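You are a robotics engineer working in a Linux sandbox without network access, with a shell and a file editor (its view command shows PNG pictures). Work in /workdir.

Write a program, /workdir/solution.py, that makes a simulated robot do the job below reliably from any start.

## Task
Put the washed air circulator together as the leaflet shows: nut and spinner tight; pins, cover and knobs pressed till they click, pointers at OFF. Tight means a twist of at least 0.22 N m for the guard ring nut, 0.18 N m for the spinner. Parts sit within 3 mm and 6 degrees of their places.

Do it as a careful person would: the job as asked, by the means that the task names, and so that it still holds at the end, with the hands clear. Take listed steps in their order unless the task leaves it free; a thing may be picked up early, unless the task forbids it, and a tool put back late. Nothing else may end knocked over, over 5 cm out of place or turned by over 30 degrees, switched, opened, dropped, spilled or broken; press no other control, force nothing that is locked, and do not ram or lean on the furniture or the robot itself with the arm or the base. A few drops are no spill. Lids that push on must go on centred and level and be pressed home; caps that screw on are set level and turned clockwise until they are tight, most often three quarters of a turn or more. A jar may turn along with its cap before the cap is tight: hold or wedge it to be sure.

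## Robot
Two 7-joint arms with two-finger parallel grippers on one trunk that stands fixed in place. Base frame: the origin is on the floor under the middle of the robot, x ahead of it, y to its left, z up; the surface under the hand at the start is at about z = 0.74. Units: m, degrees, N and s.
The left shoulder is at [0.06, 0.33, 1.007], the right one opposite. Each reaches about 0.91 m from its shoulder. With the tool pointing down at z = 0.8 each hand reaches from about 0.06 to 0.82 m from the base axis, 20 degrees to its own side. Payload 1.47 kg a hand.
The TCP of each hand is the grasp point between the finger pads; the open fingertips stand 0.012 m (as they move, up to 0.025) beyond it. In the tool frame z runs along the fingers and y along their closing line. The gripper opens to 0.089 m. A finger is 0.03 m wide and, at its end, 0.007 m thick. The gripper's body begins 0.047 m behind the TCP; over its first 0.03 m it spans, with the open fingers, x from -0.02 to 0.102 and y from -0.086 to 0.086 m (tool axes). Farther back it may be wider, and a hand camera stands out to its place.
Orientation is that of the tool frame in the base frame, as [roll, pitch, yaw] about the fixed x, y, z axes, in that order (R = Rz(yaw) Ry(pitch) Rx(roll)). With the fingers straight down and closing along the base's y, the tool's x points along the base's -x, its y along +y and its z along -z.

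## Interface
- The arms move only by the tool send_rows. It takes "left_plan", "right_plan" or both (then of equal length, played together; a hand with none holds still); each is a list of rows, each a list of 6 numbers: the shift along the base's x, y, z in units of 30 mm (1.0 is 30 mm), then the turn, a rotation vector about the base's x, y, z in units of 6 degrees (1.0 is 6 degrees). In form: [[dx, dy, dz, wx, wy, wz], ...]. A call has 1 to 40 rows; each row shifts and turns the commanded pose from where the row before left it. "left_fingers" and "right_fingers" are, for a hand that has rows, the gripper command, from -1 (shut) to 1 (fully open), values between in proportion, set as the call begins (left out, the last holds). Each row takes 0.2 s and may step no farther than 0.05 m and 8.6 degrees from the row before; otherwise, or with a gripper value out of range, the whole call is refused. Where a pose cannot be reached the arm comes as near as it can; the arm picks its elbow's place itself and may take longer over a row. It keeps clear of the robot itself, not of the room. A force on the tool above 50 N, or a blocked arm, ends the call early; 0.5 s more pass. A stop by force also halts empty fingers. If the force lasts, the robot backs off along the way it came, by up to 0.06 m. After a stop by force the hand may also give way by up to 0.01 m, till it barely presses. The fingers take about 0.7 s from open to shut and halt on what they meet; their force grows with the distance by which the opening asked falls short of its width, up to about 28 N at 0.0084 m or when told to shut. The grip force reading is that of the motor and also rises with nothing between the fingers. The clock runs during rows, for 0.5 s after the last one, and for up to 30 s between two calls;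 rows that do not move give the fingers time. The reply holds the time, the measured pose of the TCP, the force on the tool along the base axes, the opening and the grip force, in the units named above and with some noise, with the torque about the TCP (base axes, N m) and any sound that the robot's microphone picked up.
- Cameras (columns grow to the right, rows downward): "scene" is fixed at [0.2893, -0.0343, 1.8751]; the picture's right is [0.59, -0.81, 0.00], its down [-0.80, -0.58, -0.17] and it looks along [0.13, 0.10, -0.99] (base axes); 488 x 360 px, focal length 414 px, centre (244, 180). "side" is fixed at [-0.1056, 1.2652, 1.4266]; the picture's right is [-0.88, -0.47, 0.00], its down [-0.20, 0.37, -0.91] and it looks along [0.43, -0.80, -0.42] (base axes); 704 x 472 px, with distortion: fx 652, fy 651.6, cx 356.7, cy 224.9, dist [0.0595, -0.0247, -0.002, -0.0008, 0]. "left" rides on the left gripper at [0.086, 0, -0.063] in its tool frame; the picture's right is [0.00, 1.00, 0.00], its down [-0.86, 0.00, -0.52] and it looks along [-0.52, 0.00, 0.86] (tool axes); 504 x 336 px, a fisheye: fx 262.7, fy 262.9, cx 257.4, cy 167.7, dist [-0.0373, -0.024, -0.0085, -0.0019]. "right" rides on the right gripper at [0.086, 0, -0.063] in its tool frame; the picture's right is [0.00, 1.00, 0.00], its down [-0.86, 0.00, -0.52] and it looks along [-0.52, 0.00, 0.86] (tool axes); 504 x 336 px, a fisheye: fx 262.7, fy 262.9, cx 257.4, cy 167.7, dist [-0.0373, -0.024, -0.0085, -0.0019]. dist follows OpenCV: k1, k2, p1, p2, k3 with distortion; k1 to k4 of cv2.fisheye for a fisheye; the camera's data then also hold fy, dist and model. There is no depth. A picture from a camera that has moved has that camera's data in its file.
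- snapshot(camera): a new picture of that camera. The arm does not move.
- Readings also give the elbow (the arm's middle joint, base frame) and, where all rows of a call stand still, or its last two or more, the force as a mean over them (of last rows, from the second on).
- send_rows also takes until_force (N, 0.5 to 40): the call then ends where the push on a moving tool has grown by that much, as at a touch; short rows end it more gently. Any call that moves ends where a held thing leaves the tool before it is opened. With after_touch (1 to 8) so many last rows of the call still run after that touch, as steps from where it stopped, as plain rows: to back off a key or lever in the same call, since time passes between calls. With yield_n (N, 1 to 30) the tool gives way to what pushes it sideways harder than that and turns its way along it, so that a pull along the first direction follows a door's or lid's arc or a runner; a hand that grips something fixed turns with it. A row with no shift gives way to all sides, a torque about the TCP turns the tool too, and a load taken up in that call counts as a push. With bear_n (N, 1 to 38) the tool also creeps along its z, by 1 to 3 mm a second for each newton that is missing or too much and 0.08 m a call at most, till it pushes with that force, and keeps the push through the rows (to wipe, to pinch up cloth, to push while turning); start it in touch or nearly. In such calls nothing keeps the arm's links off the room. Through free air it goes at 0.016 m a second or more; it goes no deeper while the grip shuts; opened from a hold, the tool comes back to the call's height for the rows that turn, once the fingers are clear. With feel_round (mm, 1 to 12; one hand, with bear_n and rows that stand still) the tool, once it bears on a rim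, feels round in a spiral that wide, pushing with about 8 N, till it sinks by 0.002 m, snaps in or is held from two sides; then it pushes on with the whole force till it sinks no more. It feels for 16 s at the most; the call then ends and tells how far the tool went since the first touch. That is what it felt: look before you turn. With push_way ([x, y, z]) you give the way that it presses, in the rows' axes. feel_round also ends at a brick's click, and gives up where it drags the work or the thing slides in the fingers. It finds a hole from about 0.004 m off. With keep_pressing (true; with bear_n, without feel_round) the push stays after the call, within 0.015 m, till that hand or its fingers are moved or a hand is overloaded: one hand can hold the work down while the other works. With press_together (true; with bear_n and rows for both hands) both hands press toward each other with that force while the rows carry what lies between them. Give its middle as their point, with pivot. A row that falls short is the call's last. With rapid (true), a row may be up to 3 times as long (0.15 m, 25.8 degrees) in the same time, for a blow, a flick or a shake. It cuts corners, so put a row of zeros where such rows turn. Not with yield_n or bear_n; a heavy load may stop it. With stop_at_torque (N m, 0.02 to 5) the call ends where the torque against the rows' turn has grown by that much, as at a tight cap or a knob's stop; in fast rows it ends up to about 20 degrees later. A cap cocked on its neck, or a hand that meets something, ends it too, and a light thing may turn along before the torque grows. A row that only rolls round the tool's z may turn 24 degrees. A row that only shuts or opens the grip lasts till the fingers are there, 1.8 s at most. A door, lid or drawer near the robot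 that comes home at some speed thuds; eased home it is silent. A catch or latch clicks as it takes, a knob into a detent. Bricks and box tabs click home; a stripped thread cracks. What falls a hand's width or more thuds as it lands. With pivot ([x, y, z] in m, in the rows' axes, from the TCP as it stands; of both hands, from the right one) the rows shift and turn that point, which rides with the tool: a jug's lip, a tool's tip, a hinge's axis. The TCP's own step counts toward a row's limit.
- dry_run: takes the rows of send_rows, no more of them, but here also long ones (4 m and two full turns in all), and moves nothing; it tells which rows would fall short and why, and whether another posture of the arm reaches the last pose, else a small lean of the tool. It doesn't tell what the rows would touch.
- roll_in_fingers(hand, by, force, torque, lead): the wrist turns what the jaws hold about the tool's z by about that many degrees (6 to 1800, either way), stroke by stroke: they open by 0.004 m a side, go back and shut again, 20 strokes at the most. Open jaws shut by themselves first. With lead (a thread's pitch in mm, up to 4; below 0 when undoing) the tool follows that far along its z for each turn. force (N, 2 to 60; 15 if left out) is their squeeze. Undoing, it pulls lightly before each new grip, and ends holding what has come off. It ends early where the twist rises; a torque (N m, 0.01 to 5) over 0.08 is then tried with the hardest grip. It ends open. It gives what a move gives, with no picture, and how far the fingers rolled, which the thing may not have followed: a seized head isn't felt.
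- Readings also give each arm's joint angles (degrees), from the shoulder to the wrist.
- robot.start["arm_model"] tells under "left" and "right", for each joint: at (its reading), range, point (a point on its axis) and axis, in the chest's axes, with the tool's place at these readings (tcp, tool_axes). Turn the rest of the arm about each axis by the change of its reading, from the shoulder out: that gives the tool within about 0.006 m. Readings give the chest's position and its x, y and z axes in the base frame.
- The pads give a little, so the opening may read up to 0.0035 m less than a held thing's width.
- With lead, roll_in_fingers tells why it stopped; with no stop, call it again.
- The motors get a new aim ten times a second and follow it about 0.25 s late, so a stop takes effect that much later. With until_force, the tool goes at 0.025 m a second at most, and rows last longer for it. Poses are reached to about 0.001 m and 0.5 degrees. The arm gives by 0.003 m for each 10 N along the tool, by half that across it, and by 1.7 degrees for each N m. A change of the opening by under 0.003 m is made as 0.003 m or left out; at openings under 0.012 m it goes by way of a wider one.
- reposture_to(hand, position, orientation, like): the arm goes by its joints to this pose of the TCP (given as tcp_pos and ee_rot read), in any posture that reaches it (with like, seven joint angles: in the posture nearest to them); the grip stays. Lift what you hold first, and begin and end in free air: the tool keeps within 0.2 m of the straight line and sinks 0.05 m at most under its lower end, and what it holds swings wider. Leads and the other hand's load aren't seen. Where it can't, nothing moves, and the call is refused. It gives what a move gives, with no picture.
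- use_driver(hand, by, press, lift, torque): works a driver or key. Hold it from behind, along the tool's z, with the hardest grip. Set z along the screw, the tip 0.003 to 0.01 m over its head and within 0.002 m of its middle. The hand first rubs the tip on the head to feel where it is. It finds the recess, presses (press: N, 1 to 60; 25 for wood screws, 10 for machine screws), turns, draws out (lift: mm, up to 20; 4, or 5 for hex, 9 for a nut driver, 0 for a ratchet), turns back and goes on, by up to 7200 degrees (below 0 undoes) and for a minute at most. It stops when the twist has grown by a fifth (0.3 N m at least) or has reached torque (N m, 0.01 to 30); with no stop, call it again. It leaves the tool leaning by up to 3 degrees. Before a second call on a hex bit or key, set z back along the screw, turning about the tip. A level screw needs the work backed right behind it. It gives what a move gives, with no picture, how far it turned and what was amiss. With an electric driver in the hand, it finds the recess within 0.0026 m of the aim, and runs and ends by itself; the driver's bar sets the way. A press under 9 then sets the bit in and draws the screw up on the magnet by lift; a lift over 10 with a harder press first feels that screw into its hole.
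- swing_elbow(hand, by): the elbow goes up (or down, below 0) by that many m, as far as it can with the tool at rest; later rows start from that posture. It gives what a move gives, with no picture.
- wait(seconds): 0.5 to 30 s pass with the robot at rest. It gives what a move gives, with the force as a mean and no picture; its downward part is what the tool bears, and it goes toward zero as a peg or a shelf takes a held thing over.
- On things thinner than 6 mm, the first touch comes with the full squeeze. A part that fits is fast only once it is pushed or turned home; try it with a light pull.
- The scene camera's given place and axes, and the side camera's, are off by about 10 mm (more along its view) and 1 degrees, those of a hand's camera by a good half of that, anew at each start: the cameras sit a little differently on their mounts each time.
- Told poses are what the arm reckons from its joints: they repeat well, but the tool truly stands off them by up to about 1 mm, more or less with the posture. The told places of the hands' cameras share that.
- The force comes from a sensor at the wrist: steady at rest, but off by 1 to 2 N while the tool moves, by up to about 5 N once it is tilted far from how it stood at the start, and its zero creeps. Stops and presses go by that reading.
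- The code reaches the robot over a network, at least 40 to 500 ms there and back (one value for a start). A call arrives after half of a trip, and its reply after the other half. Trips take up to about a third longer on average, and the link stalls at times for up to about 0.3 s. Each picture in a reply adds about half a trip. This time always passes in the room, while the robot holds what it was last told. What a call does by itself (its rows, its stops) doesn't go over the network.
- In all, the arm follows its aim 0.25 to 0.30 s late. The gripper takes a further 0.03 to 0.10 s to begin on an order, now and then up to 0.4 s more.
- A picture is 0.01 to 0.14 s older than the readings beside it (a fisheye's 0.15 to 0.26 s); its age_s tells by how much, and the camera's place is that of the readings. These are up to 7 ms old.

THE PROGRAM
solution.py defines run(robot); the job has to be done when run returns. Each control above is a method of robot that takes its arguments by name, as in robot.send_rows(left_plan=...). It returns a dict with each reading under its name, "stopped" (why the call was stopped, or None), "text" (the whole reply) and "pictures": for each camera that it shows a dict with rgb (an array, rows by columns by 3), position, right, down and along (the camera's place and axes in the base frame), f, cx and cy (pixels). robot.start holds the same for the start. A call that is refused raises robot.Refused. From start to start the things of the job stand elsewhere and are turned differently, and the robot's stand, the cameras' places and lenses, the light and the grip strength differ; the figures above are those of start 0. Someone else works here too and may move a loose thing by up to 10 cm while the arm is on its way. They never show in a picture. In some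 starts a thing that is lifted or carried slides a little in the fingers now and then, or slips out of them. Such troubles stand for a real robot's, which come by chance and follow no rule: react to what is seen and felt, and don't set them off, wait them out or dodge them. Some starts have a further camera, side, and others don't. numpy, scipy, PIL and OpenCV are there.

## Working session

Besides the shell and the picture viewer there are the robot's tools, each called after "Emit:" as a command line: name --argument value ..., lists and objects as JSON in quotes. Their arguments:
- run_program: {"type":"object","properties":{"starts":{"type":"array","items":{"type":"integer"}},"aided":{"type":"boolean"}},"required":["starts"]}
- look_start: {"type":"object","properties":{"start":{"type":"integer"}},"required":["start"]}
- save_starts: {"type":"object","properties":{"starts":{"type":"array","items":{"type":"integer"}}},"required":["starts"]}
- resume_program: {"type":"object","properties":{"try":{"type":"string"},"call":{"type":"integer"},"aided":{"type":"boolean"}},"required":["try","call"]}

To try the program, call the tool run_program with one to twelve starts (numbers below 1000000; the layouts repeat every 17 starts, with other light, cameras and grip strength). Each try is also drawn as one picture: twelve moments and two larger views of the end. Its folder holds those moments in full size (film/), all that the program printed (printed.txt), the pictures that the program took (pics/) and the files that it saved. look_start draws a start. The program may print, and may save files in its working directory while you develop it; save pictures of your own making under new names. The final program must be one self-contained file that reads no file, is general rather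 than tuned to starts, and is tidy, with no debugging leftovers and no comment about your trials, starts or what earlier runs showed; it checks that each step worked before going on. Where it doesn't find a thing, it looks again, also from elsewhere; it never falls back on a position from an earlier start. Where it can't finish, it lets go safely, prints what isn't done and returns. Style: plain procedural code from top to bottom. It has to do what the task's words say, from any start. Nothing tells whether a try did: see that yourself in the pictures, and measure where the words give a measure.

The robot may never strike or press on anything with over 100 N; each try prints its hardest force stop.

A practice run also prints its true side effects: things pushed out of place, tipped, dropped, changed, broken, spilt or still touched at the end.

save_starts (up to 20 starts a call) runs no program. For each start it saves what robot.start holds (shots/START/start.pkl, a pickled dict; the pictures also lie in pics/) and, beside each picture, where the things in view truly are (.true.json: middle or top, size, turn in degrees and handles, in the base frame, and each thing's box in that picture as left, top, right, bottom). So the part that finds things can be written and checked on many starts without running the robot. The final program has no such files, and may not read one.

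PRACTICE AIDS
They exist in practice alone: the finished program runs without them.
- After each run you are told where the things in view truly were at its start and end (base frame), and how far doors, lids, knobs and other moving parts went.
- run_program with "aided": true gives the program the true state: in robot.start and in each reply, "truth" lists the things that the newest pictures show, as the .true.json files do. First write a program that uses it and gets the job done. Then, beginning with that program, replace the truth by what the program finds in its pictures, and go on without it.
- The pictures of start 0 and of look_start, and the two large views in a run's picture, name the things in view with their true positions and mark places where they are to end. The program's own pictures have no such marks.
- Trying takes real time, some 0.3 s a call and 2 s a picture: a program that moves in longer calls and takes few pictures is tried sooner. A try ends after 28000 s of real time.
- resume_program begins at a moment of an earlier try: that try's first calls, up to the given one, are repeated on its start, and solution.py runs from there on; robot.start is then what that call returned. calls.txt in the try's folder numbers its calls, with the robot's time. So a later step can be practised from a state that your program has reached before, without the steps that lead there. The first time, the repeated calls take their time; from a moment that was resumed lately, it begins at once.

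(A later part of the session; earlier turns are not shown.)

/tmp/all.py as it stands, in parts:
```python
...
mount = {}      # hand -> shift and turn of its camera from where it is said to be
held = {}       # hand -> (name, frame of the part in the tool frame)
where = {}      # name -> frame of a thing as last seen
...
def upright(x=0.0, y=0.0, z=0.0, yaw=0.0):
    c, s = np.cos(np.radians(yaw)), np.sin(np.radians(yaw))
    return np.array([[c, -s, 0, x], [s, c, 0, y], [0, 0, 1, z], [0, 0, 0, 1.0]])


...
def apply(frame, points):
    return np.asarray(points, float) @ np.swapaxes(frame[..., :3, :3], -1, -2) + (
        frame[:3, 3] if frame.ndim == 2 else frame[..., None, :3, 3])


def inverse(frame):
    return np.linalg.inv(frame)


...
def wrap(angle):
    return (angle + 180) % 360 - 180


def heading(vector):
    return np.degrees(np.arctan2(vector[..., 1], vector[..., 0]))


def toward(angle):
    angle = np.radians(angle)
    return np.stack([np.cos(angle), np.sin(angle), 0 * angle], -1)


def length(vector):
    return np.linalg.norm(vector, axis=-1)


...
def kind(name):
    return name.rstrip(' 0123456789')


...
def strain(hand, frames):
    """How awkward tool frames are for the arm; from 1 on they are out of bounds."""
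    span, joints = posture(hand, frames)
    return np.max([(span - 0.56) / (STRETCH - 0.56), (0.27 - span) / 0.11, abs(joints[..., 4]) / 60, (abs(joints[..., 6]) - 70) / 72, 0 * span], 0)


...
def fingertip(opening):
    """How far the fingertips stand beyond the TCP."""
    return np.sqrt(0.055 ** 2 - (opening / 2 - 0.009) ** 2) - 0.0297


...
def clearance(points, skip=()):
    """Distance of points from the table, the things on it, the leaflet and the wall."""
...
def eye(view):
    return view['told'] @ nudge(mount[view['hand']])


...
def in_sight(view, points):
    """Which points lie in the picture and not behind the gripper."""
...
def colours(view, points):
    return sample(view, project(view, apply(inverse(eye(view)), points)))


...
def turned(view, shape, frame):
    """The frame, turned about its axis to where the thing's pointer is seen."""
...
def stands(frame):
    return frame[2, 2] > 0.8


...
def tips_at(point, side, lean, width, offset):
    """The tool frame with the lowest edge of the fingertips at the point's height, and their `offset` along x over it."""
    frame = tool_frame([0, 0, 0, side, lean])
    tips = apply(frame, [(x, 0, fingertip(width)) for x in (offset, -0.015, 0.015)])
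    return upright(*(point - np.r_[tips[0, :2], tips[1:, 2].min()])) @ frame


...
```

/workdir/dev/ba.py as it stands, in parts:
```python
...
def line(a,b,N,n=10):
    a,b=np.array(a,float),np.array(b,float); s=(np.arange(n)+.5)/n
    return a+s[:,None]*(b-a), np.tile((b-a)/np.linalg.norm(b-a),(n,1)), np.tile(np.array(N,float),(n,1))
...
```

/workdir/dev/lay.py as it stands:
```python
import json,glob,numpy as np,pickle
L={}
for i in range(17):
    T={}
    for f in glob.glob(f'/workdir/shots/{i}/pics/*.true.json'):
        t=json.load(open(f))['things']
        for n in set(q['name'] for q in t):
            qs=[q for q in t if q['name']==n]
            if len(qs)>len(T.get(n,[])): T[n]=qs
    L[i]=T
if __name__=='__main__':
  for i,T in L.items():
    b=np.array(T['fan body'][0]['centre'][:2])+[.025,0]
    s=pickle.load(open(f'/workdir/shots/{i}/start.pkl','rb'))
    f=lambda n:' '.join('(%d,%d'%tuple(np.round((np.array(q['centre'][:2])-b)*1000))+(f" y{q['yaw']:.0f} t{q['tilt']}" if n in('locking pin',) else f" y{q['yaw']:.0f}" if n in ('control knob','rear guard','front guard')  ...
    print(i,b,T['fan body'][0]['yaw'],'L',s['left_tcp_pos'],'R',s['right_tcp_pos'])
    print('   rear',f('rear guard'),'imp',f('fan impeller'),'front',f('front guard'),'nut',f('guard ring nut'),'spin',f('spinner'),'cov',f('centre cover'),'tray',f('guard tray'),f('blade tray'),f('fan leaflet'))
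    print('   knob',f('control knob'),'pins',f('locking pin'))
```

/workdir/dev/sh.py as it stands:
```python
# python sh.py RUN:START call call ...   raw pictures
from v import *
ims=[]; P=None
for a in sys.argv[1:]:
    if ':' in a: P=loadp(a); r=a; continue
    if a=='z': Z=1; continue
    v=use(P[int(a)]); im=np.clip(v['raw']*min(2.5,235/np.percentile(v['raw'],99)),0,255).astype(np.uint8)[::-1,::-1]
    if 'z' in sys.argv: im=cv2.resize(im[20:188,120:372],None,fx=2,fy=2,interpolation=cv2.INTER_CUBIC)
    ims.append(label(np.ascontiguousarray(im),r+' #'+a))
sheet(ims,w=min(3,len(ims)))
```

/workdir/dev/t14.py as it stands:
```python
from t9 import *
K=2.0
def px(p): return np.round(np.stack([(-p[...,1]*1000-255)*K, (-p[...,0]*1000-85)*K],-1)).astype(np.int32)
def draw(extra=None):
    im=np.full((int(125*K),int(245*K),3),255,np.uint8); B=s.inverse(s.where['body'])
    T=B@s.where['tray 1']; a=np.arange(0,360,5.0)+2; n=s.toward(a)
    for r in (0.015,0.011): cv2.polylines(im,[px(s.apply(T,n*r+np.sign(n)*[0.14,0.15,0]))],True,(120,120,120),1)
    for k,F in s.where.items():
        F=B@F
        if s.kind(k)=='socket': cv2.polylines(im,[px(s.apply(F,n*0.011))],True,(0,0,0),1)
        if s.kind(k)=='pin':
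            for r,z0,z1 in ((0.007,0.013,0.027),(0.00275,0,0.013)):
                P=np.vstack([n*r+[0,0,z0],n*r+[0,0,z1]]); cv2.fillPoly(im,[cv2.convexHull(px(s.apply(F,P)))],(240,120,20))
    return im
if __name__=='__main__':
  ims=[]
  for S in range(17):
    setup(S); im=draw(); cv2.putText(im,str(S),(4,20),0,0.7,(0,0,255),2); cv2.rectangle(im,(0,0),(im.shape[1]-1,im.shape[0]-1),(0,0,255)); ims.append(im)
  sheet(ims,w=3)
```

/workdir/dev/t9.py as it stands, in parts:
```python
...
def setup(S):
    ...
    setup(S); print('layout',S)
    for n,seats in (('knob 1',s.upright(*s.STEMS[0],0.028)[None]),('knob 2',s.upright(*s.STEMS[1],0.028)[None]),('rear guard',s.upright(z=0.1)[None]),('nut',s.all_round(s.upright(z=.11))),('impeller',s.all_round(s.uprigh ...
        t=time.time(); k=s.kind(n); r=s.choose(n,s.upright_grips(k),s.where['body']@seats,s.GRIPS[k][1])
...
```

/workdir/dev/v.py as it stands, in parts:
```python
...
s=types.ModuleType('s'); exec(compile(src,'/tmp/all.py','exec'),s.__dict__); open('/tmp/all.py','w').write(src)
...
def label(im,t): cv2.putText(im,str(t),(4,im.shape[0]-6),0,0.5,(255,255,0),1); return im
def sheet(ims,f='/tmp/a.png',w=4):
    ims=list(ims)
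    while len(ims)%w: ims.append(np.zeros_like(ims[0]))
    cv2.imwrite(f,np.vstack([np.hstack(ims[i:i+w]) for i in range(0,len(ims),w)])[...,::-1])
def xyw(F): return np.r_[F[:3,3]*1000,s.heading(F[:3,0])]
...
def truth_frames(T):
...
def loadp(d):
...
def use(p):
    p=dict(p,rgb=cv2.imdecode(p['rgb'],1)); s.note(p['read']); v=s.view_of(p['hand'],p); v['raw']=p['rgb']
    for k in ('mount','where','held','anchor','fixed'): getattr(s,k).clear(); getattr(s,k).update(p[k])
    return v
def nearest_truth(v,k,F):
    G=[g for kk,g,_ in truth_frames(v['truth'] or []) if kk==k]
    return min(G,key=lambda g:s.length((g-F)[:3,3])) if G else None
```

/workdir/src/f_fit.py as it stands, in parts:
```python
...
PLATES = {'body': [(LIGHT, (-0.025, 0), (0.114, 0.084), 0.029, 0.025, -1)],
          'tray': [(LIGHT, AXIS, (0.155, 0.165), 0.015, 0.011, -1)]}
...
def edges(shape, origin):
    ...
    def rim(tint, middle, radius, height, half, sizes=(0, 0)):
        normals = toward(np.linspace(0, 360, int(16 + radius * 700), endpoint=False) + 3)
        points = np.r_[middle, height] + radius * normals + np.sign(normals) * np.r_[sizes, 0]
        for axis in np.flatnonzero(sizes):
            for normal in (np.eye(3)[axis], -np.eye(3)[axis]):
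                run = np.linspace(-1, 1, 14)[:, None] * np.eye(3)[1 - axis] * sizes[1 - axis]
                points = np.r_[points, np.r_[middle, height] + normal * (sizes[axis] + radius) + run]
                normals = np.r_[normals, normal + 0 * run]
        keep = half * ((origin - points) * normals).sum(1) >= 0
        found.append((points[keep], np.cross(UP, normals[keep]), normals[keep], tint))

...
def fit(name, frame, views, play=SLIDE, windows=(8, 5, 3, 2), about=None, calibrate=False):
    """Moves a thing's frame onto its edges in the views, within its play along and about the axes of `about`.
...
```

View /tmp/a.png

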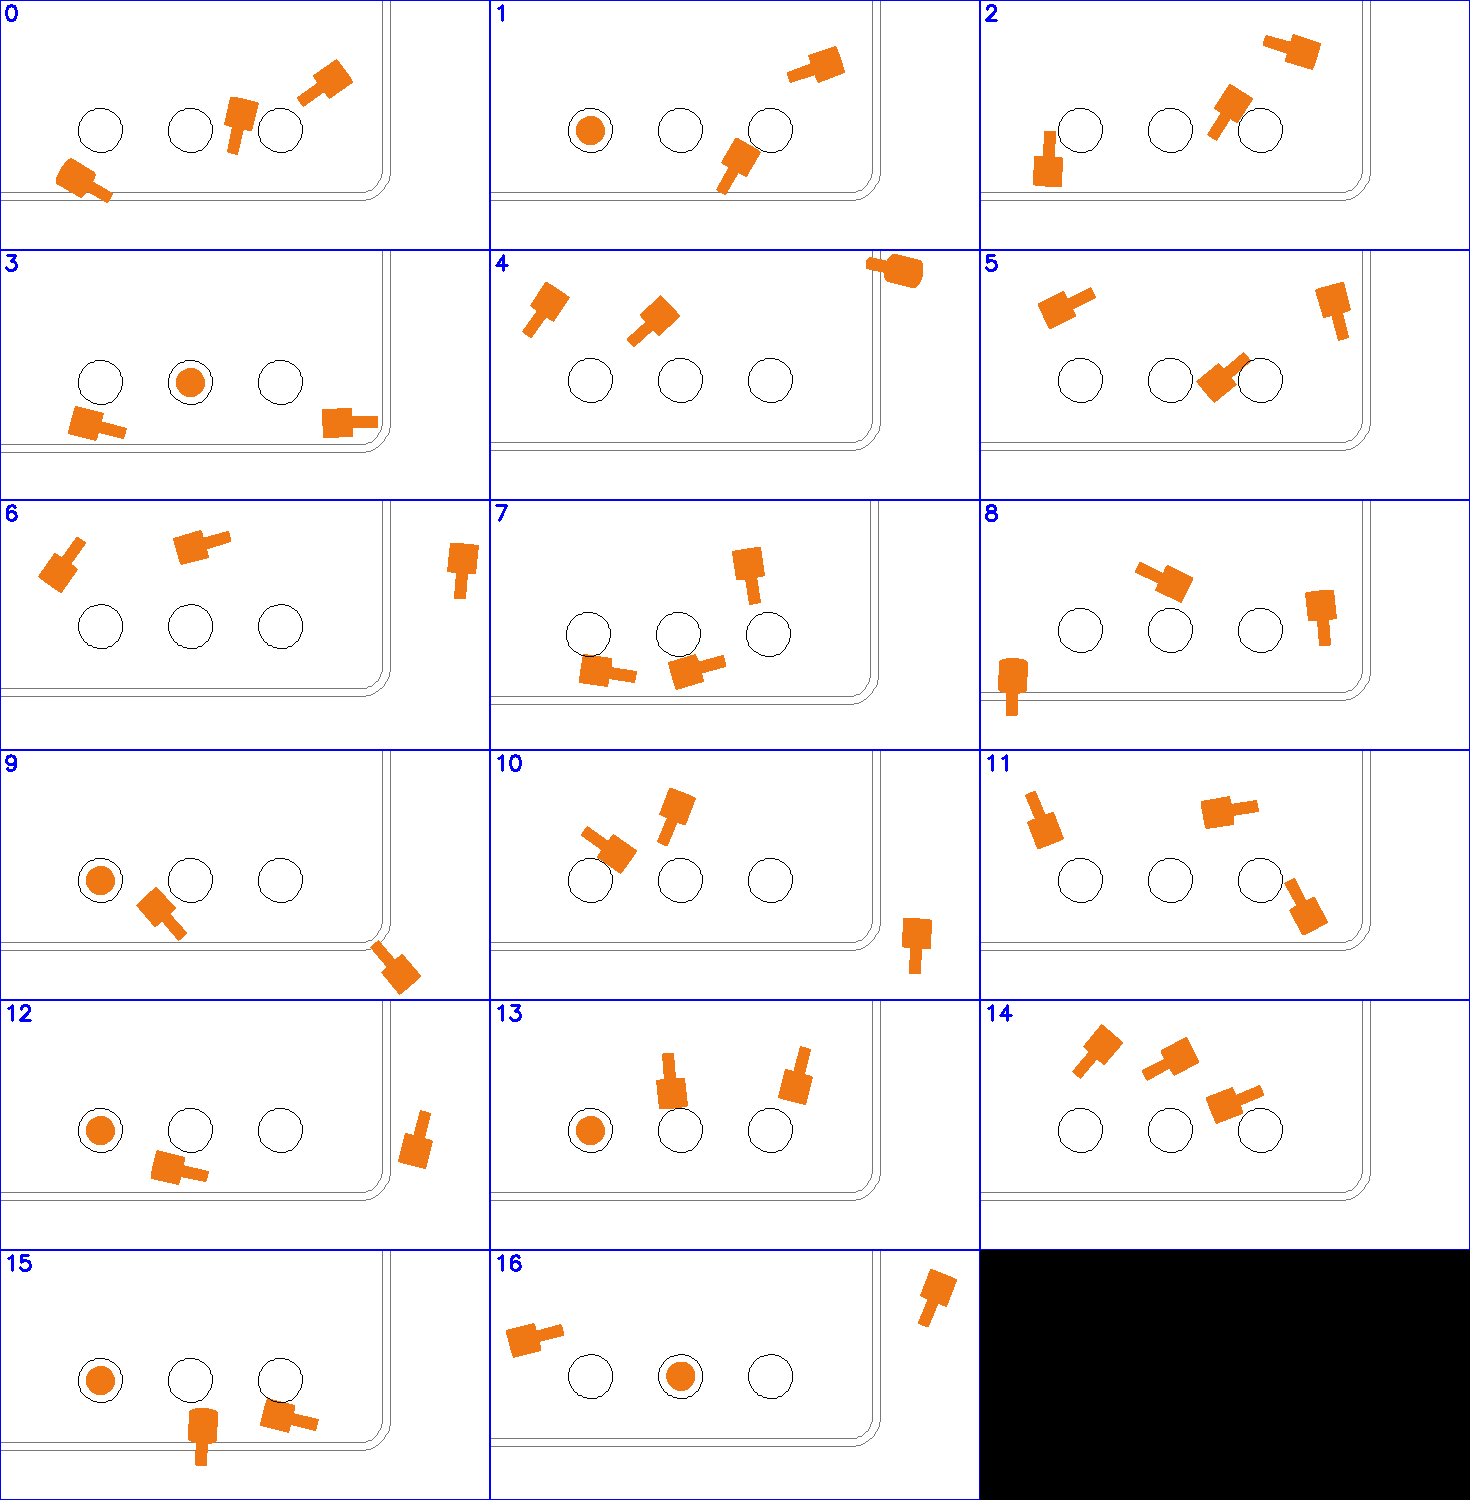

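```bash
cd /workdir/dev && cat > t15.py <<'E'
from t9 import *
from t14 import draw,px
U=s.UP
def tips(opening):
    tip,half=s.fingertip(opening),opening/2
    P=[(x,sg*(half+y),tip-h) for sg in(-1,1) for h in (0,0.003,0.006,0.009,0.012,0.016,0.02,0.025,0.03) for x in np.linspace(-0.015,0.015,11) for y in np.linspace(0,0.007+0.41*h,4) if h==0 or abs(x)>0.0149 or y==0 or y>0.0069+0.41*h]
    return np.array(P)
def cands(F):
    hd=s.apply(F,[0,0,0.02]); n=s.toward(np.arange(0,360,30.0))
    body=s.apply(F,np.vstack([n*r+[0,0,z] for r,zs in ((0.007,(0.013,0.0165,0.02,0.0235,0.027)),(0.00275,(0,0.003,0.006,0.009))) for z in zs]))
    h=s.heading(F[:3,2]); out=[]
    for th in range(0,360,15):
      for lean in (0,20,40):
        for off in ((-0.014,-0.009,0,0.009,0.014) if lean==0 else (-0.015,-0.012,-0.008) if lean==20 else (-0.015,-0.018,-0.012)):
          for deep in (0.0055,0.003):
            T=s.tips_at(hd-deep*U,h+th,lean,0.02,off)
            p=s.apply(s.inverse(T),body); tip=s.fingertip(0.02)
            near=(abs(p[:,0])<0.0165)&(p[:,2]<tip+0.0015)
            c=s.apply(s.inverse(T),hd)
            if min(0.015-abs(c[0]),tip-c[2])<0.001: continue
            a,b=p[near,1].min(),p[near,1].max()
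            T=T@s.upright(y=(a+b)/2,z=tip-s.fingertip(b-a))
            out.append((T,b-a,th,lean,off,deep))
    return out
if __name__=='__main__':
  ims=[]
  for S in range(17):
    setup(S)
    for n in list(s.where):
        if s.kind(n) in('knob','nut','spinner','impeller','rear guard','front guard'): del s.where[n]
    im=draw(); cv2.putText(im,str(S),(4,20),0,0.7,(0,0,255),2)
    for n in ('pin 1','pin 2','pin 3'):
        F=s.where[n]
        if s.stands(F): continue
        C=cands(F); st=s.strain('right',np.array([c[0] for c in C])); R=[]
        for c,k in zip(C,st):
            if k>1: continue
            P=s.apply(c[0],np.vstack([tips(c[1]),tips(c[1]+0.003)])); R.append((s.clearance(P,[n]).min(),)+c)
        R.sort(key=lambda r:-r[0]); r=R[0]
        al=[q for q in R if q[3]%90==0][0]
        print(S,n,'best %.1f w %.1f th %d lean %d off %.0f deep %.1f'%(r[0]*1e3,r[2]*1e3,r[3],r[4],r[5]*1e3,r[6]*1e3),'| aligned %.1f th %d lean %d'%(al[0]*1e3,al[3],al[4]), '  <<<<' if r[0]<0.001 else '')
        P=s.apply(r[1],tips(r[2]+0.003)); B=s.inverse(s.where['body'])
        for half in (P[:len(P)//2],P[len(P)//2:]):
            cv2.polylines(im,[cv2.convexHull(px(s.apply(B,half[half[:,2]<0.755])))],True,(0,150,0),1)
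    ims.append(im)
  sheet(ims,w=3)
E
python t15.py
```

```text
0 pin 1 best 2.3 w 27.9 th 60 lean 20 off -12 deep 5.5 | aligned -1.7 th 90 lean 0 
0 pin 2 best 2.2 w 28.6 th 105 lean 20 off -8 deep 5.5 | aligned -0.2 th 90 lean 0 
0 pin 3 best 4.6 w 18.7 th 60 lean 0 off -14 deep 3.0 | aligned 3.0 th 0 lean 20 
1 pin 2 best -1.9 w 17.1 th 345 lean 0 off 9 deep 3.0 | aligned -1.9 th 0 lean 0   <<<<
1 pin 3 best 7.8 w 19.1 th 150 lean 40 off -15 deep 3.0 | aligned 6.1 th 180 lean 20 
2 pin 1 best -1.2 w 14.0 th 180 lean 40 off -12 deep 5.5 | aligned -1.2 th 180 lean 40   <<<<
2 pin 2 best 0.8 w 19.1 th 60 lean 20 off -15 deep 3.0 | aligned 0.2 th 270 lean 0   <<<<
2 pin 3 best 10.2 w 27.2 th 90 lean 40 off -15 deep 3.0 | aligned 10.2 th 90 lean 40 
3 pin 1 best 2.4 w 28.4 th 285 lean 40 off -15 deep 3.0 | aligned -2.0 th 270 lean 0 
3 pin 3 best -1.1 w 23.1 th 300 lean 40 off -15 deep 3.0 | aligned -1.6 th 0 lean 40   <<<<
4 pin 1 best 11.0 w 17.1 th 15 lean 0 off -9 deep 3.0 | aligned 11.0 th 90 lean 0 
4 pin 2 best 11.0 w 19.1 th 30 lean 0 off -9 deep 3.0 | aligned 3.1 th 90 lean 20 
4 pin 3 best 6.9 w 15.5 th 15 lean 20 off -15 deep 3.0 | aligned 6.1 th 180 lean 0 
5 pin 1 best 11.0 w 26.0 th 45 lean 0 off 9 deep 3.0 | aligned 11.0 th 270 lean 0 
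5 pin 2 best 2.0 w 26.0 th 135 lean 0 off -14 deep 5.5 | aligned -6.0 th 0 lean 20 
5 pin 3 best 7.9 w 18.7 th 60 lean 0 off -14 deep 3.0 | aligned 4.3 th 90 lean 20 
6 pin 1 best 11.0 w 28.6 th 105 lean 0 off 9 deep 3.0 | aligned 11.0 th 270 lean 0 
6 pin 2 best 11.0 w 21.9 th 30 lean 0 off 9 deep 3.0 | aligned 11.0 th 270 lean 0 
6 pin 3 best 7.9 w 21.9 th 30 lean 0 off 9 deep 3.0 | aligned 7.9 th 90 lean 0 
7 pin 1 best 1.1 w 25.7 th 300 lean 20 off -12 deep 5.5 | aligned -2.0 th 270 lean 0 
7 pin 2 best 0.6 w 27.8 th 285 lean 20 off -15 deep 3.0 | aligned -0.5 th 270 lean 40   <<<<
7 pin 3 best 11.0 w 14.0 th 0 lean 0 off -9 deep 3.0 | aligned 11.0 th 0 lean 0 
8 pin 1 best 7.0 w 28.6 th 90 lean 0 off 0 deep 3.0 | aligned 7.0 th 90 lean 0 
8 pin 2 best 9.9 w 27.2 th 90 lean 0 off -14 deep 3.0 | aligned 9.9 th 90 lean 0 
8 pin 3 best 3.6 w 27.2 th 90 lean 20 off -8 deep 5.5 | aligned 3.6 th 90 lean 20 
9 pin 2 best -1.4 w 27.8 th 285 lean 20 off -15 deep 3.0 | aligned -1.8 th 90 lean 20   <<<<
9 pin 3 best 7.9 w 17.1 th 15 lean 0 off -9 deep 3.0 | aligned 7.9 th 0 lean 0 
10 pin 1 best 1.1 w 28.6 th 105 lean 0 off 9 deep 5.5 | aligned 1.0 th 90 lean 20 
10 pin 2 best 11.0 w 14.0 th 0 lean 0 off -9 deep 3.0 | aligned 11.0 th 0 lean 0 
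10 pin 3 best 7.9 w 28.3 th 60 lean 0 off 9 deep 3.0 | aligned 7.9 th 90 lean 0 
11 pin 1 best 11.0 w 26.0 th 45 lean 0 off 14 deep 3.0 | aligned 11.0 th 180 lean 0 
11 pin 2 best 11.0 w 28.3 th 240 lean 0 off -14 deep 3.0 | aligned 11.0 th 270 lean 0 
11 pin 3 best 1.4 w 14.0 th 180 lean 40 off -15 deep 3.0 | aligned 1.4 th 180 lean 40 
12 pin 2 best 2.2 w 27.2 th 270 lean 20 off -15 deep 3.0 | aligned 2.2 th 270 lean 20 
12 pin 3 best 7.9 w 27.2 th 90 lean 0 off -14 deep 3.0 | aligned 7.9 th 90 lean 0 
13 pin 2 best 7.5 w 14.0 th 180 lean 0 off -14 deep 5.5 | aligned 7.5 th 180 lean 0 
13 pin 3 best 8.6 w 16.2 th 165 lean 20 off -15 deep 5.5 | aligned 7.2 th 180 lean 0 
14 pin 1 best 11.0 w 18.7 th 60 lean 0 off -14 deep 3.0 | aligned 8.0 th 90 lean 0 
14 pin 2 best 7.2 w 19.1 th 60 lean 20 off -15 deep 3.0 | aligned 6.3 th 0 lean 0 
14 pin 3 best 0.1 w 19.1 th 330 lean 40 off -15 deep 3.0 | aligned -0.5 th 270 lean 20   <<<<
15 pin 2 best 1.0 w 16.4 th 15 lean 40 off -15 deep 3.0 | aligned -0.1 th 0 lean 40 
15 pin 3 best 1.4 w 28.0 th 300 lean 40 off -15 deep 5.5 | aligned -1.9 th 270 lean 0 
16 pin 1 best 11.0 w 26.0 th 135 lean 0 off 0 deep 3.0 | aligned 11.0 th 270 lean 0 
16 pin 3 best 7.9 w 24.9 th 105 lean 0 off 14 deep 3.0 | aligned 7.9 th 90 lean 0 
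```

```bash
cd /workdir/dev && cat > t16.py <<'E'
from v import *
# rectified knob tops
ims=[]
for r in ('19:1','19:3','19:14'):
    P=loadp(r)
    for c,p in P.items():
        hk=[h for h,(n,g) in p['held'].items() if n.startswith('knob')]
        if not hk: continue
        v=use(p); n,g=s.held[hk[0]]; F=v['tool']@g
        T=nearest_truth(v,'knob',F); t=min((t for k,G,t in truth_frames(v['truth']) if k=='knob'),key=lambda t:s.length(np.array(t['centre'])-F[:3,3]))
        print(r,c,t['yaw'],t['centre'],t['foot_top_z'],xyw(F))
        a=np.linspace(-0.018,0.018,300); G=np.stack(np.meshgrid(a,a,[0.0165]),-1)[:,:,0]
        im=s.colours(v,s.apply(s.upright(*F[:3,3],t['yaw']+90),G)); im=np.clip(255*(np.maximum(im,0)/im.max())**0.6,0,255).astype(np.uint8)
        for k in (-10,0,10): cv2.line(im,(150+int(k*300/36),0),(150+int(k*300/36),8),(255,0,0)); cv2.line(im,(0,150+int(k*300/36)),(8,150+int(k*300/36)),(255,0,0))
        ims.append(label(im,f'{r} {c}'))
sheet(ims,w=4)
E
python t16.py
```

```text
19:1 73 -78.0 [0.438, 0.006, 0.749] [0.74, 0.757] [438.05   6.62 740.54   6.44]
19:3 70 -121.0 [0.552, -0.106, 0.753] [0.744, 0.763] [ 550.16 -106.15  744.35  -40.27]
19:14 68 -15.0 [0.55, -0.008, 0.749] [0.74, 0.757] [549.15  -7.23 739.81  75.6 ]
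19:14 71 -111.0 [0.616, 0.136, 0.795] [0.786, 0.804] [615.44 136.85 786.47   0.02]
19:14 111 35.0 [0.601, -0.163, 0.753] [0.744, 0.761] [ 601.79 -161.35  743.47  123.3 ]
19:14 115 -105.0 [0.614, 0.045, 0.796] [0.788, 0.805] [614.49  44.94 787.21  -0.4 ]
```

View /tmp/a.png

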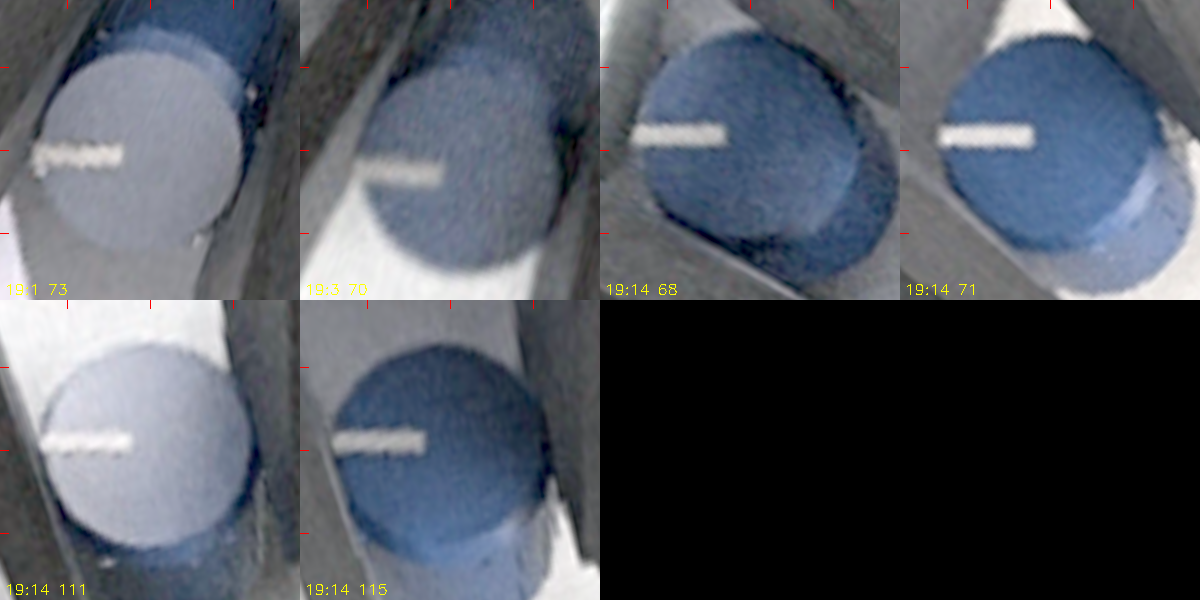

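```bash
cd /workdir && sed -i 's/for axis in np.flatnonzero(sizes):/for axis in np.flatnonzero(sizes[::-1]):/' src/f_fit.py && cd dev && cat > t17.py <<'E'
from v import *
D=[]
for r in ('19:1','19:3','19:14','19:0'):
    P=loadp(r)
    for c,p in P.items():
        v=use(p)
        if c<28 or (c<52 and p['hand']=='right'): continue
        for k,G,t in truth_frames(v['truth'] or []):
            if k!='knob': continue
            d=s.length(G[:3,3]-s.eye(v)[:3,3])
            if d<0.2 and s.in_sight(v,s.apply(G,[[0,0,0.017],[-0.012,0,0.017]])).all(): D.append((r,c,v,G,d,t,dict(s.mount)))
print(len(D))
for H in (0.0165,0.0175):
  s.PLATES['pointer']=[(s.LIGHT,(-0.0078,0),(0.0055,0.0013),0.0013,H,0)]
  print(H)
  for r,c,v,G,d,t,m in D:
    s.mount.update(m)
    F0=s.turned(v,'knob',G@s.upright(0.001,-0.001))
    F,q=s.fit('pointer',F0,[v],(0.004,0.004,0,0,0,0.3),(4,3,2,2))
    e=(F-G)[:3,3]; way=G[:3,3]-s.eye(v)[:3,3]; w=s.toward(s.heading(way))
    print(r,c,'d %.2f'%d,'elev %.0f'%np.degrees(np.arcsin(-way[2]/d)),'yaw0 %5.1f yaw %5.1f q %.2f'%(s.wrap(s.heading(F0[:3,0])-s.heading(G[:3,0])),s.wrap(s.heading(F[:3,0])-s.heading(G[:3,0])),q),'away %.1f'%(e@w*1000),'along %.1f'%(e@G[:3,0]*1000),e[:2]*1000,t['foot_top_z'],t['tilt'])
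E
python t17.py
```

```text
9
0.0165
19:1 69 d 0.17 elev 58 yaw0 -12.2 yaw   0.7 q 1.00 away 1.0 along -0.6 [-0.8   0.68] [0.74, 0.757] 0
19:1 73 d 0.13 elev 48 yaw0 -21.7 yaw  -0.6 q 0.91 away 2.1 along -1.2 [-1.52  1.48] [0.74, 0.757] 0
19:3 66 d 0.17 elev 58 yaw0 -17.8 yaw   0.8 q 0.98 away 0.9 along 0.5 [1.2  1.03] [0.744, 0.761] 0
19:3 70 d 0.13 elev 49 yaw0 -24.8 yaw   4.2 q 0.91 away 2.4 along -0.1 [1.27 2.26] [0.744, 0.763] 4
19:14 64 d 0.19 elev 68 yaw0  -4.2 yaw  -0.3 q 1.00 away 0.2 along 0.0 [ 0.4  -0.06] [0.74, 0.757] 0
19:14 68 d 0.15 elev 62 yaw0  -1.9 yaw   0.7 q 1.00 away 0.5 along -0.2 [ 0.54 -0.35] [0.74, 0.757] 0
19:14 107 d 0.18 elev 64 yaw0  -1.8 yaw   0.7 q 0.80 away 1.7 along 1.8 [-0.69  1.66] [0.744, 0.761] 0
19:14 115 d 0.15 elev 75 yaw0 -10.7 yaw   0.5 q 1.00 away 0.6 along -0.4 [-0.37  0.54] [0.767, 0.784] 0
19:14 115 d 0.14 elev 56 yaw0  -4.3 yaw  -0.2 q 1.00 away 0.4 along -0.1 [-0.17 -0.31] [0.788, 0.805] 0
0.0175
19:1 69 d 0.17 elev 58 yaw0 -12.2 yaw   1.0 q 1.00 away 0.3 along -0.2 [-0.29  0.19] [0.74, 0.757] 0
19:1 73 d 0.13 elev 48 yaw0 -21.7 yaw  -1.9 q 0.84 away 0.8 along -0.7 [-0.8   0.48] [0.74, 0.757] 0
19:3 66 d 0.17 elev 58 yaw0 -17.8 yaw   0.9 q 0.98 away 0.2 along 1.0 [1.31 0.3 ] [0.744, 0.761] 0
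19:3 70 d 0.13 elev 49 yaw0 -24.8 yaw   3.9 q 0.91 away 1.3 along 0.4 [1.14 1.15] [0.744, 0.763] 4
19:14 64 d 0.19 elev 68 yaw0  -4.2 yaw  -0.3 q 1.00 away -0.3 along 0.5 [0.3  0.42] [0.74, 0.757] 0
19:14 68 d 0.15 elev 62 yaw0  -1.9 yaw   0.7 q 1.00 away -0.1 along 0.3 [0.31 0.28] [0.74, 0.757] 0
19:14 107 d 0.18 elev 64 yaw0  -1.8 yaw   1.0 q 0.80 away 1.2 along 1.3 [-0.39  1.28] [0.744, 0.761] 0
19:14 115 d 0.15 elev 75 yaw0 -10.7 yaw   0.2 q 1.00 away 0.2 along -0.0 [0.01 0.35] [0.767, 0.784] 0
19:14 115 d 0.14 elev 56 yaw0  -4.3 yaw  -0.0 q 1.00 away -0.5 along 0.1 [0.24 0.4 ] [0.788, 0.805] 0
```

```bash
cd /workdir && grep -n "in hand\|> pick\|> insert" runs/019_start14/log.txt | cut -c1-170; awk '$1>925 && $1<960' runs/019_start14/log.txt | cut -c1-260; grep -h "stopped in row" runs/019_start14/log.txt | head -2 | cut -c1-400
```

```text
63: 100.0 #60    > pick right knob 1 0.0268 0.042
73: 118.0 #68       in hand [-11.   -0.7  32. ] err [-0.6 -0.6 -0.8] true [0.55, -0.008, 0.749] yaw -15.0/-7 tilt 0/0
75: 120.0 #69    > insert right 0.01 0.002
79: 124.5 #71       in hand [-10.9  -0.5  32. ] err [-0.3  0.  -0.2] true [0.616, 0.136, 0.795] yaw -111.0/-105 tilt 1/0
119: 175.1 #103    > pick right knob 2 0.0268 0.042
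129: 196.3 #111       in hand [-5.1  1.2 33.9] err [-0.2  1.8 -0.7] true [0.601, -0.163, 0.753] yaw 35.0/49 tilt 0/0
131: 198.5 #112    > insert right 0.01 0.002
136: 209.0 #115       in hand [-4.6 -0.2 34. ] err [-0.6  0.7 -0.6] true [0.614, 0.045, 0.796] yaw -105.0/-93 tilt 0/0
171: 249.5 #141    > pick left rear guard 0.0075 0.022
181: 262.3 #149       in hand [ 0.9 85.2 55.4] err [0.4 1.  2.2] true [0.727, 0.437, 0.764] yaw -90.0/-89 tilt 0/1
183: 264.5 #150    > insert left 0.018 0.002
187: 271.2 #152       in hand [ 0.7 85.3 55.7] err [0.5 0.8 1.5] true [0.724, 0.09, 0.884] yaw -90.0/-89 tilt 1/1
207: 292.1 #165    > pick right nut 0.049 0.062
217: 308.9 #173       in hand [-15.8   0.3  26.7] err [-0.9 -0.1  0. ] true [0.795, -0.08, 0.751] yaw -90.0/-90 tilt 0/0
219: 311.0 #174    > insert right 0.008 0.002
223: 316.2 #176       in hand [-15.5   0.7  26.9] err [-0.9 -0.6 -0. ] true [0.721, 0.091, 0.874] yaw -75.0/-75 tilt 0/0
333: 588.6 #277    > pick left impeller 0.038 0.05
343: 600.6 #285       in hand [-13.3   0.2  42.3] err [-0.3 -0.6 -0. ] true [0.619, 0.291, 0.757] yaw -90.0/-90 tilt 0/0
345: 602.7 #286    > insert left 0.037 0.002
349: 608.0 #288       in hand [-13.6   0.4  42.2] err [-0.6 -0.3  0.1] true [0.724, 0.09, 0.922] yaw -105.0/-105 tilt 0/0
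370: 633.7 #302    > pick right spinner 0.029 0.044
380: 648.8 #310       in hand [-15.6  -0.4  30.5] err [-0.8  0.3  0. ] true [0.736, -0.091, 0.753] yaw -4.0/-90 tilt 0/0
382: 650.9 #311    > insert right 0.004 0.0015
386: 655.7 #313       in hand [-15.9  -0.5  30.2] err [-0.8  0.6  0.4] true [0.72, 0.09, 0.918] yaw -4.0/-90 tilt 0/0
509: 918.6 #428    > pick right front guard 0.0412 0.056
519: 932.2 #436       in hand [-42.1  -0.3  58.2] err [-1.   0.8  0.4] true [0.733, -0.253, 0.771] yaw -90.0/-90 tilt 0/0
521: 934.3 #437    > insert right 0.005 0.002
525: 940.9 #439       in hand [-47.4  -0.1  62.7] err [-0.2  0.6  0.2] true [0.711, 0.09, 0.909] yaw -90.0/-90 tilt 1/1
543: 955.4 #450    > pick left cover 0.042 0.055
556: 976.5 #461       in hand [-10.2   0.6  34.5] err [-0.3 -0.1  0. ] true [0.645, -0.057, 0.753] yaw 52.0/-90 tilt 0/0
558: 978.6 #462    > insert left 0.006 0.004
562: 984.0 #464       in hand [-10.5   0.7  34.4] err [-0.7 -0.   0.2] true [0.72, 0.09, 0.946] yaw 113.0/-30 tilt 0/0
 925.4 #431     . send r 2  (0.7353 -0.2543 0.8612 s15 l40) F [-0.1, 0.6, 0.4] Tz -0.03 o 0.056 q3 16 q7 -20  
 925.4 #432     fit front guard moved [-0.6 -1.   0. ] share 0.89 err [-0.7  0.5  0. ] true [0.733, -0.253, 0.771] yaw -90.0/-90 tilt 0/0
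 927.3 #433     . send r 3  (0.7359 -0.2535 0.8458 s15 l40) F [0.1, 0.7, 0.2] Tz -0.03 o 0.056 q3 15 q7 -20  
 930.3 #434     . send r 11 {'until_force': 5} (0.7359 -0.2537 0.8158 s15 l40) F [0.1, 0.7, 0.3] Tz -0.04 o 0.056 q3 15 q7 -21  
 932.2 #435     . send r 1 {'right_fingers': -1.0} (0.7360 -0.2537 0.8161 s15 l40) F [0.0, 0.74, 0.35] Tz -0.01 o 0.0404 q3 16 q7 -21  
 932.2 #435     > regard right
 932.2 #436      fit front guard moved [-0.3  0.4  0.4] share 0.88 err [-1.   0.8  0.4] true [0.733, -0.253, 0.771] yaw -90.0/-90 tilt 0/0
 932.2 #436       in hand [-42.1  -0.3  58.2] err [-1.   0.8  0.4] true [0.733, -0.253, 0.771] yaw -90.0/-90 tilt 0/0
 934.3 #437     . send r 4  (0.7354 -0.2548 0.8462 s15 l40) F [0.2, 0.5, -0.6] Tz -0.02 o 0.0404 q3 16 q7 -20  
 934.3 #437    > insert right 0.005 0.002
 940.9 #438     . send r 27  (0.7154 0.0895 0.9606 s15 l40) F [0.0, 0.6, -0.9] Tz -0.03 o 0.0404 q3 -6 q7 36  
 940.9 #438     > regard right
 940.9 #439      fit front guard moved [-1.  -0.4 -6.9] share 0.89 err [-0.2  0.6  0.2] true [0.711, 0.09, 0.909] yaw -90.0/-90 tilt 1/1
 940.9 #439       in hand [-47.4  -0.1  62.7] err [-0.2  0.6  0.2] true [0.711, 0.09, 0.909] yaw -90.0/-90 tilt 1/1
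 942.6 #440     . send r 2  (0.7146 0.0898 0.9629 s15 l41) F [-0.1, 0.6, -0.7] Tz -0.02 o 0.0404 q3 -6 q7 37  
 944.8 #441     . send r 7 {'until_force': 4} (0.7148 0.0893 0.9547 s15 l41) F [-0.4, -0.4, 1.1] Tz 0.03 o 0.0404 q3 -7 q7 38  
 944.8 #441    > let_go right 0.056
 946.0 #442     . send r 1 {'right_fingers': 0.26126126126126126} (0.7145 0.0898 0.9532 s15 l41) F [-0.1, 0.36, 0.57] Tz -0.03 o 0.0555 q3 -7 q7 38  
 947.8 #443     . send r 4  (0.7147 0.0897 0.9841 s15 l41) F [0.1, 0.5, 0.1] Tz -0.02 o 0.0555 q3 -6 q7 36  
 947.8 #443  > fit_cover
 947.8 #443   > find cover
 947.8 #443    > survey right 0
 949.0 #444     . send r 2  (0.7145 0.0894 1.0153 s14 l41) F [0.2, 0.7, -0.1] Tz -0.03 o 0.0555 q3 -5 q7 34  
 950.7 #445     . repo r 0  (0.6319 -0.0869 1.0153 s23 l25) F [0.1, 0.7, 0.2] Tz -0.01 o 0.0555 q3 1 q7 -0  
 952.3 #446     . send r 4  (0.6320 -0.0868 0.9543 s23 l25) F [-0.2, 0.7, 0.2] Tz -0.02 o 0.0555 q3 1 q7 1  
 954.2 #448     . repo r 0  (0.6300 -0.2715 0.9550 s6 l25) F [0.0, 0.5, 0.0] Tz 0.0 o 0.0555 q3 -6 q7 -1  
 955.4 #449     . send r 2  (0.6305 -0.2710 0.9549 s6 l25) F [0.0, 0.6, 0.2] Tz -0.01 o 0.0555 q3 -6 q7 -1  
 955.4 #450     fit tray moved [ 0.  -0.3  0. ] share 1.00 err [0.4 0.9 0. ] true [0.69, -0.195, 0.75] yaw -90.0/-90 tilt 0/0
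 955.4 #450      seen cover(-75,-147) pin 1(-120,-336) pin 2(-120,-301) pin 3(-127,-394)
 955.4 #450   > install cover 0.006 0.004
 955.4 #450    choose cover cost 0.46 left (0.6451 -0.0575 0.7797 s-75 l16) (0.7209 0.0904 0.9597 s-15 l16)
 955.4 #450    > pick left cover 0.042 0.055
 959.3 #451     . repo r 0  (0.4000 -0.2998 1.0004 s5 l6) F [0.0, 0.4, 0.0] Tz 0.02 o 0.0555 q3 -0 q7 0  
 128.8 #73     . send r 11 {'until_force': 4} (0.6163 0.1367 0.8109 s37 l16) F [-0.3, -0.3, 0.0] Tz 0.01 o 0.026 q3 -16 q7 -6 stopped in row 6 (right hand): the force on the tool changed by as much as was asked; the commanded pose now lies on the row's line, as far along as t 
 132.0 #74     . send r 3 {'bear_n': 8, 'feel_round': 4, 'push_way': [0, 0, -1]} (0.6155 0.1361 0.8015 s37 l16) F [-1.73, -1.29, 4.78] Tz 0.0 o 0.026 q3 -16 q7 -6 stopped in row 3 (right hand): it sank and bears again, or is held from two sides; the commanded pose is now the measured one {'the right tool went since the first touch': [-0.0007, -0.0008, -0.0095]}
```

```bash
cd /workdir/dev && python sh.py 19:14 176 288 313 439 464 425
```

```text
(no output)
```

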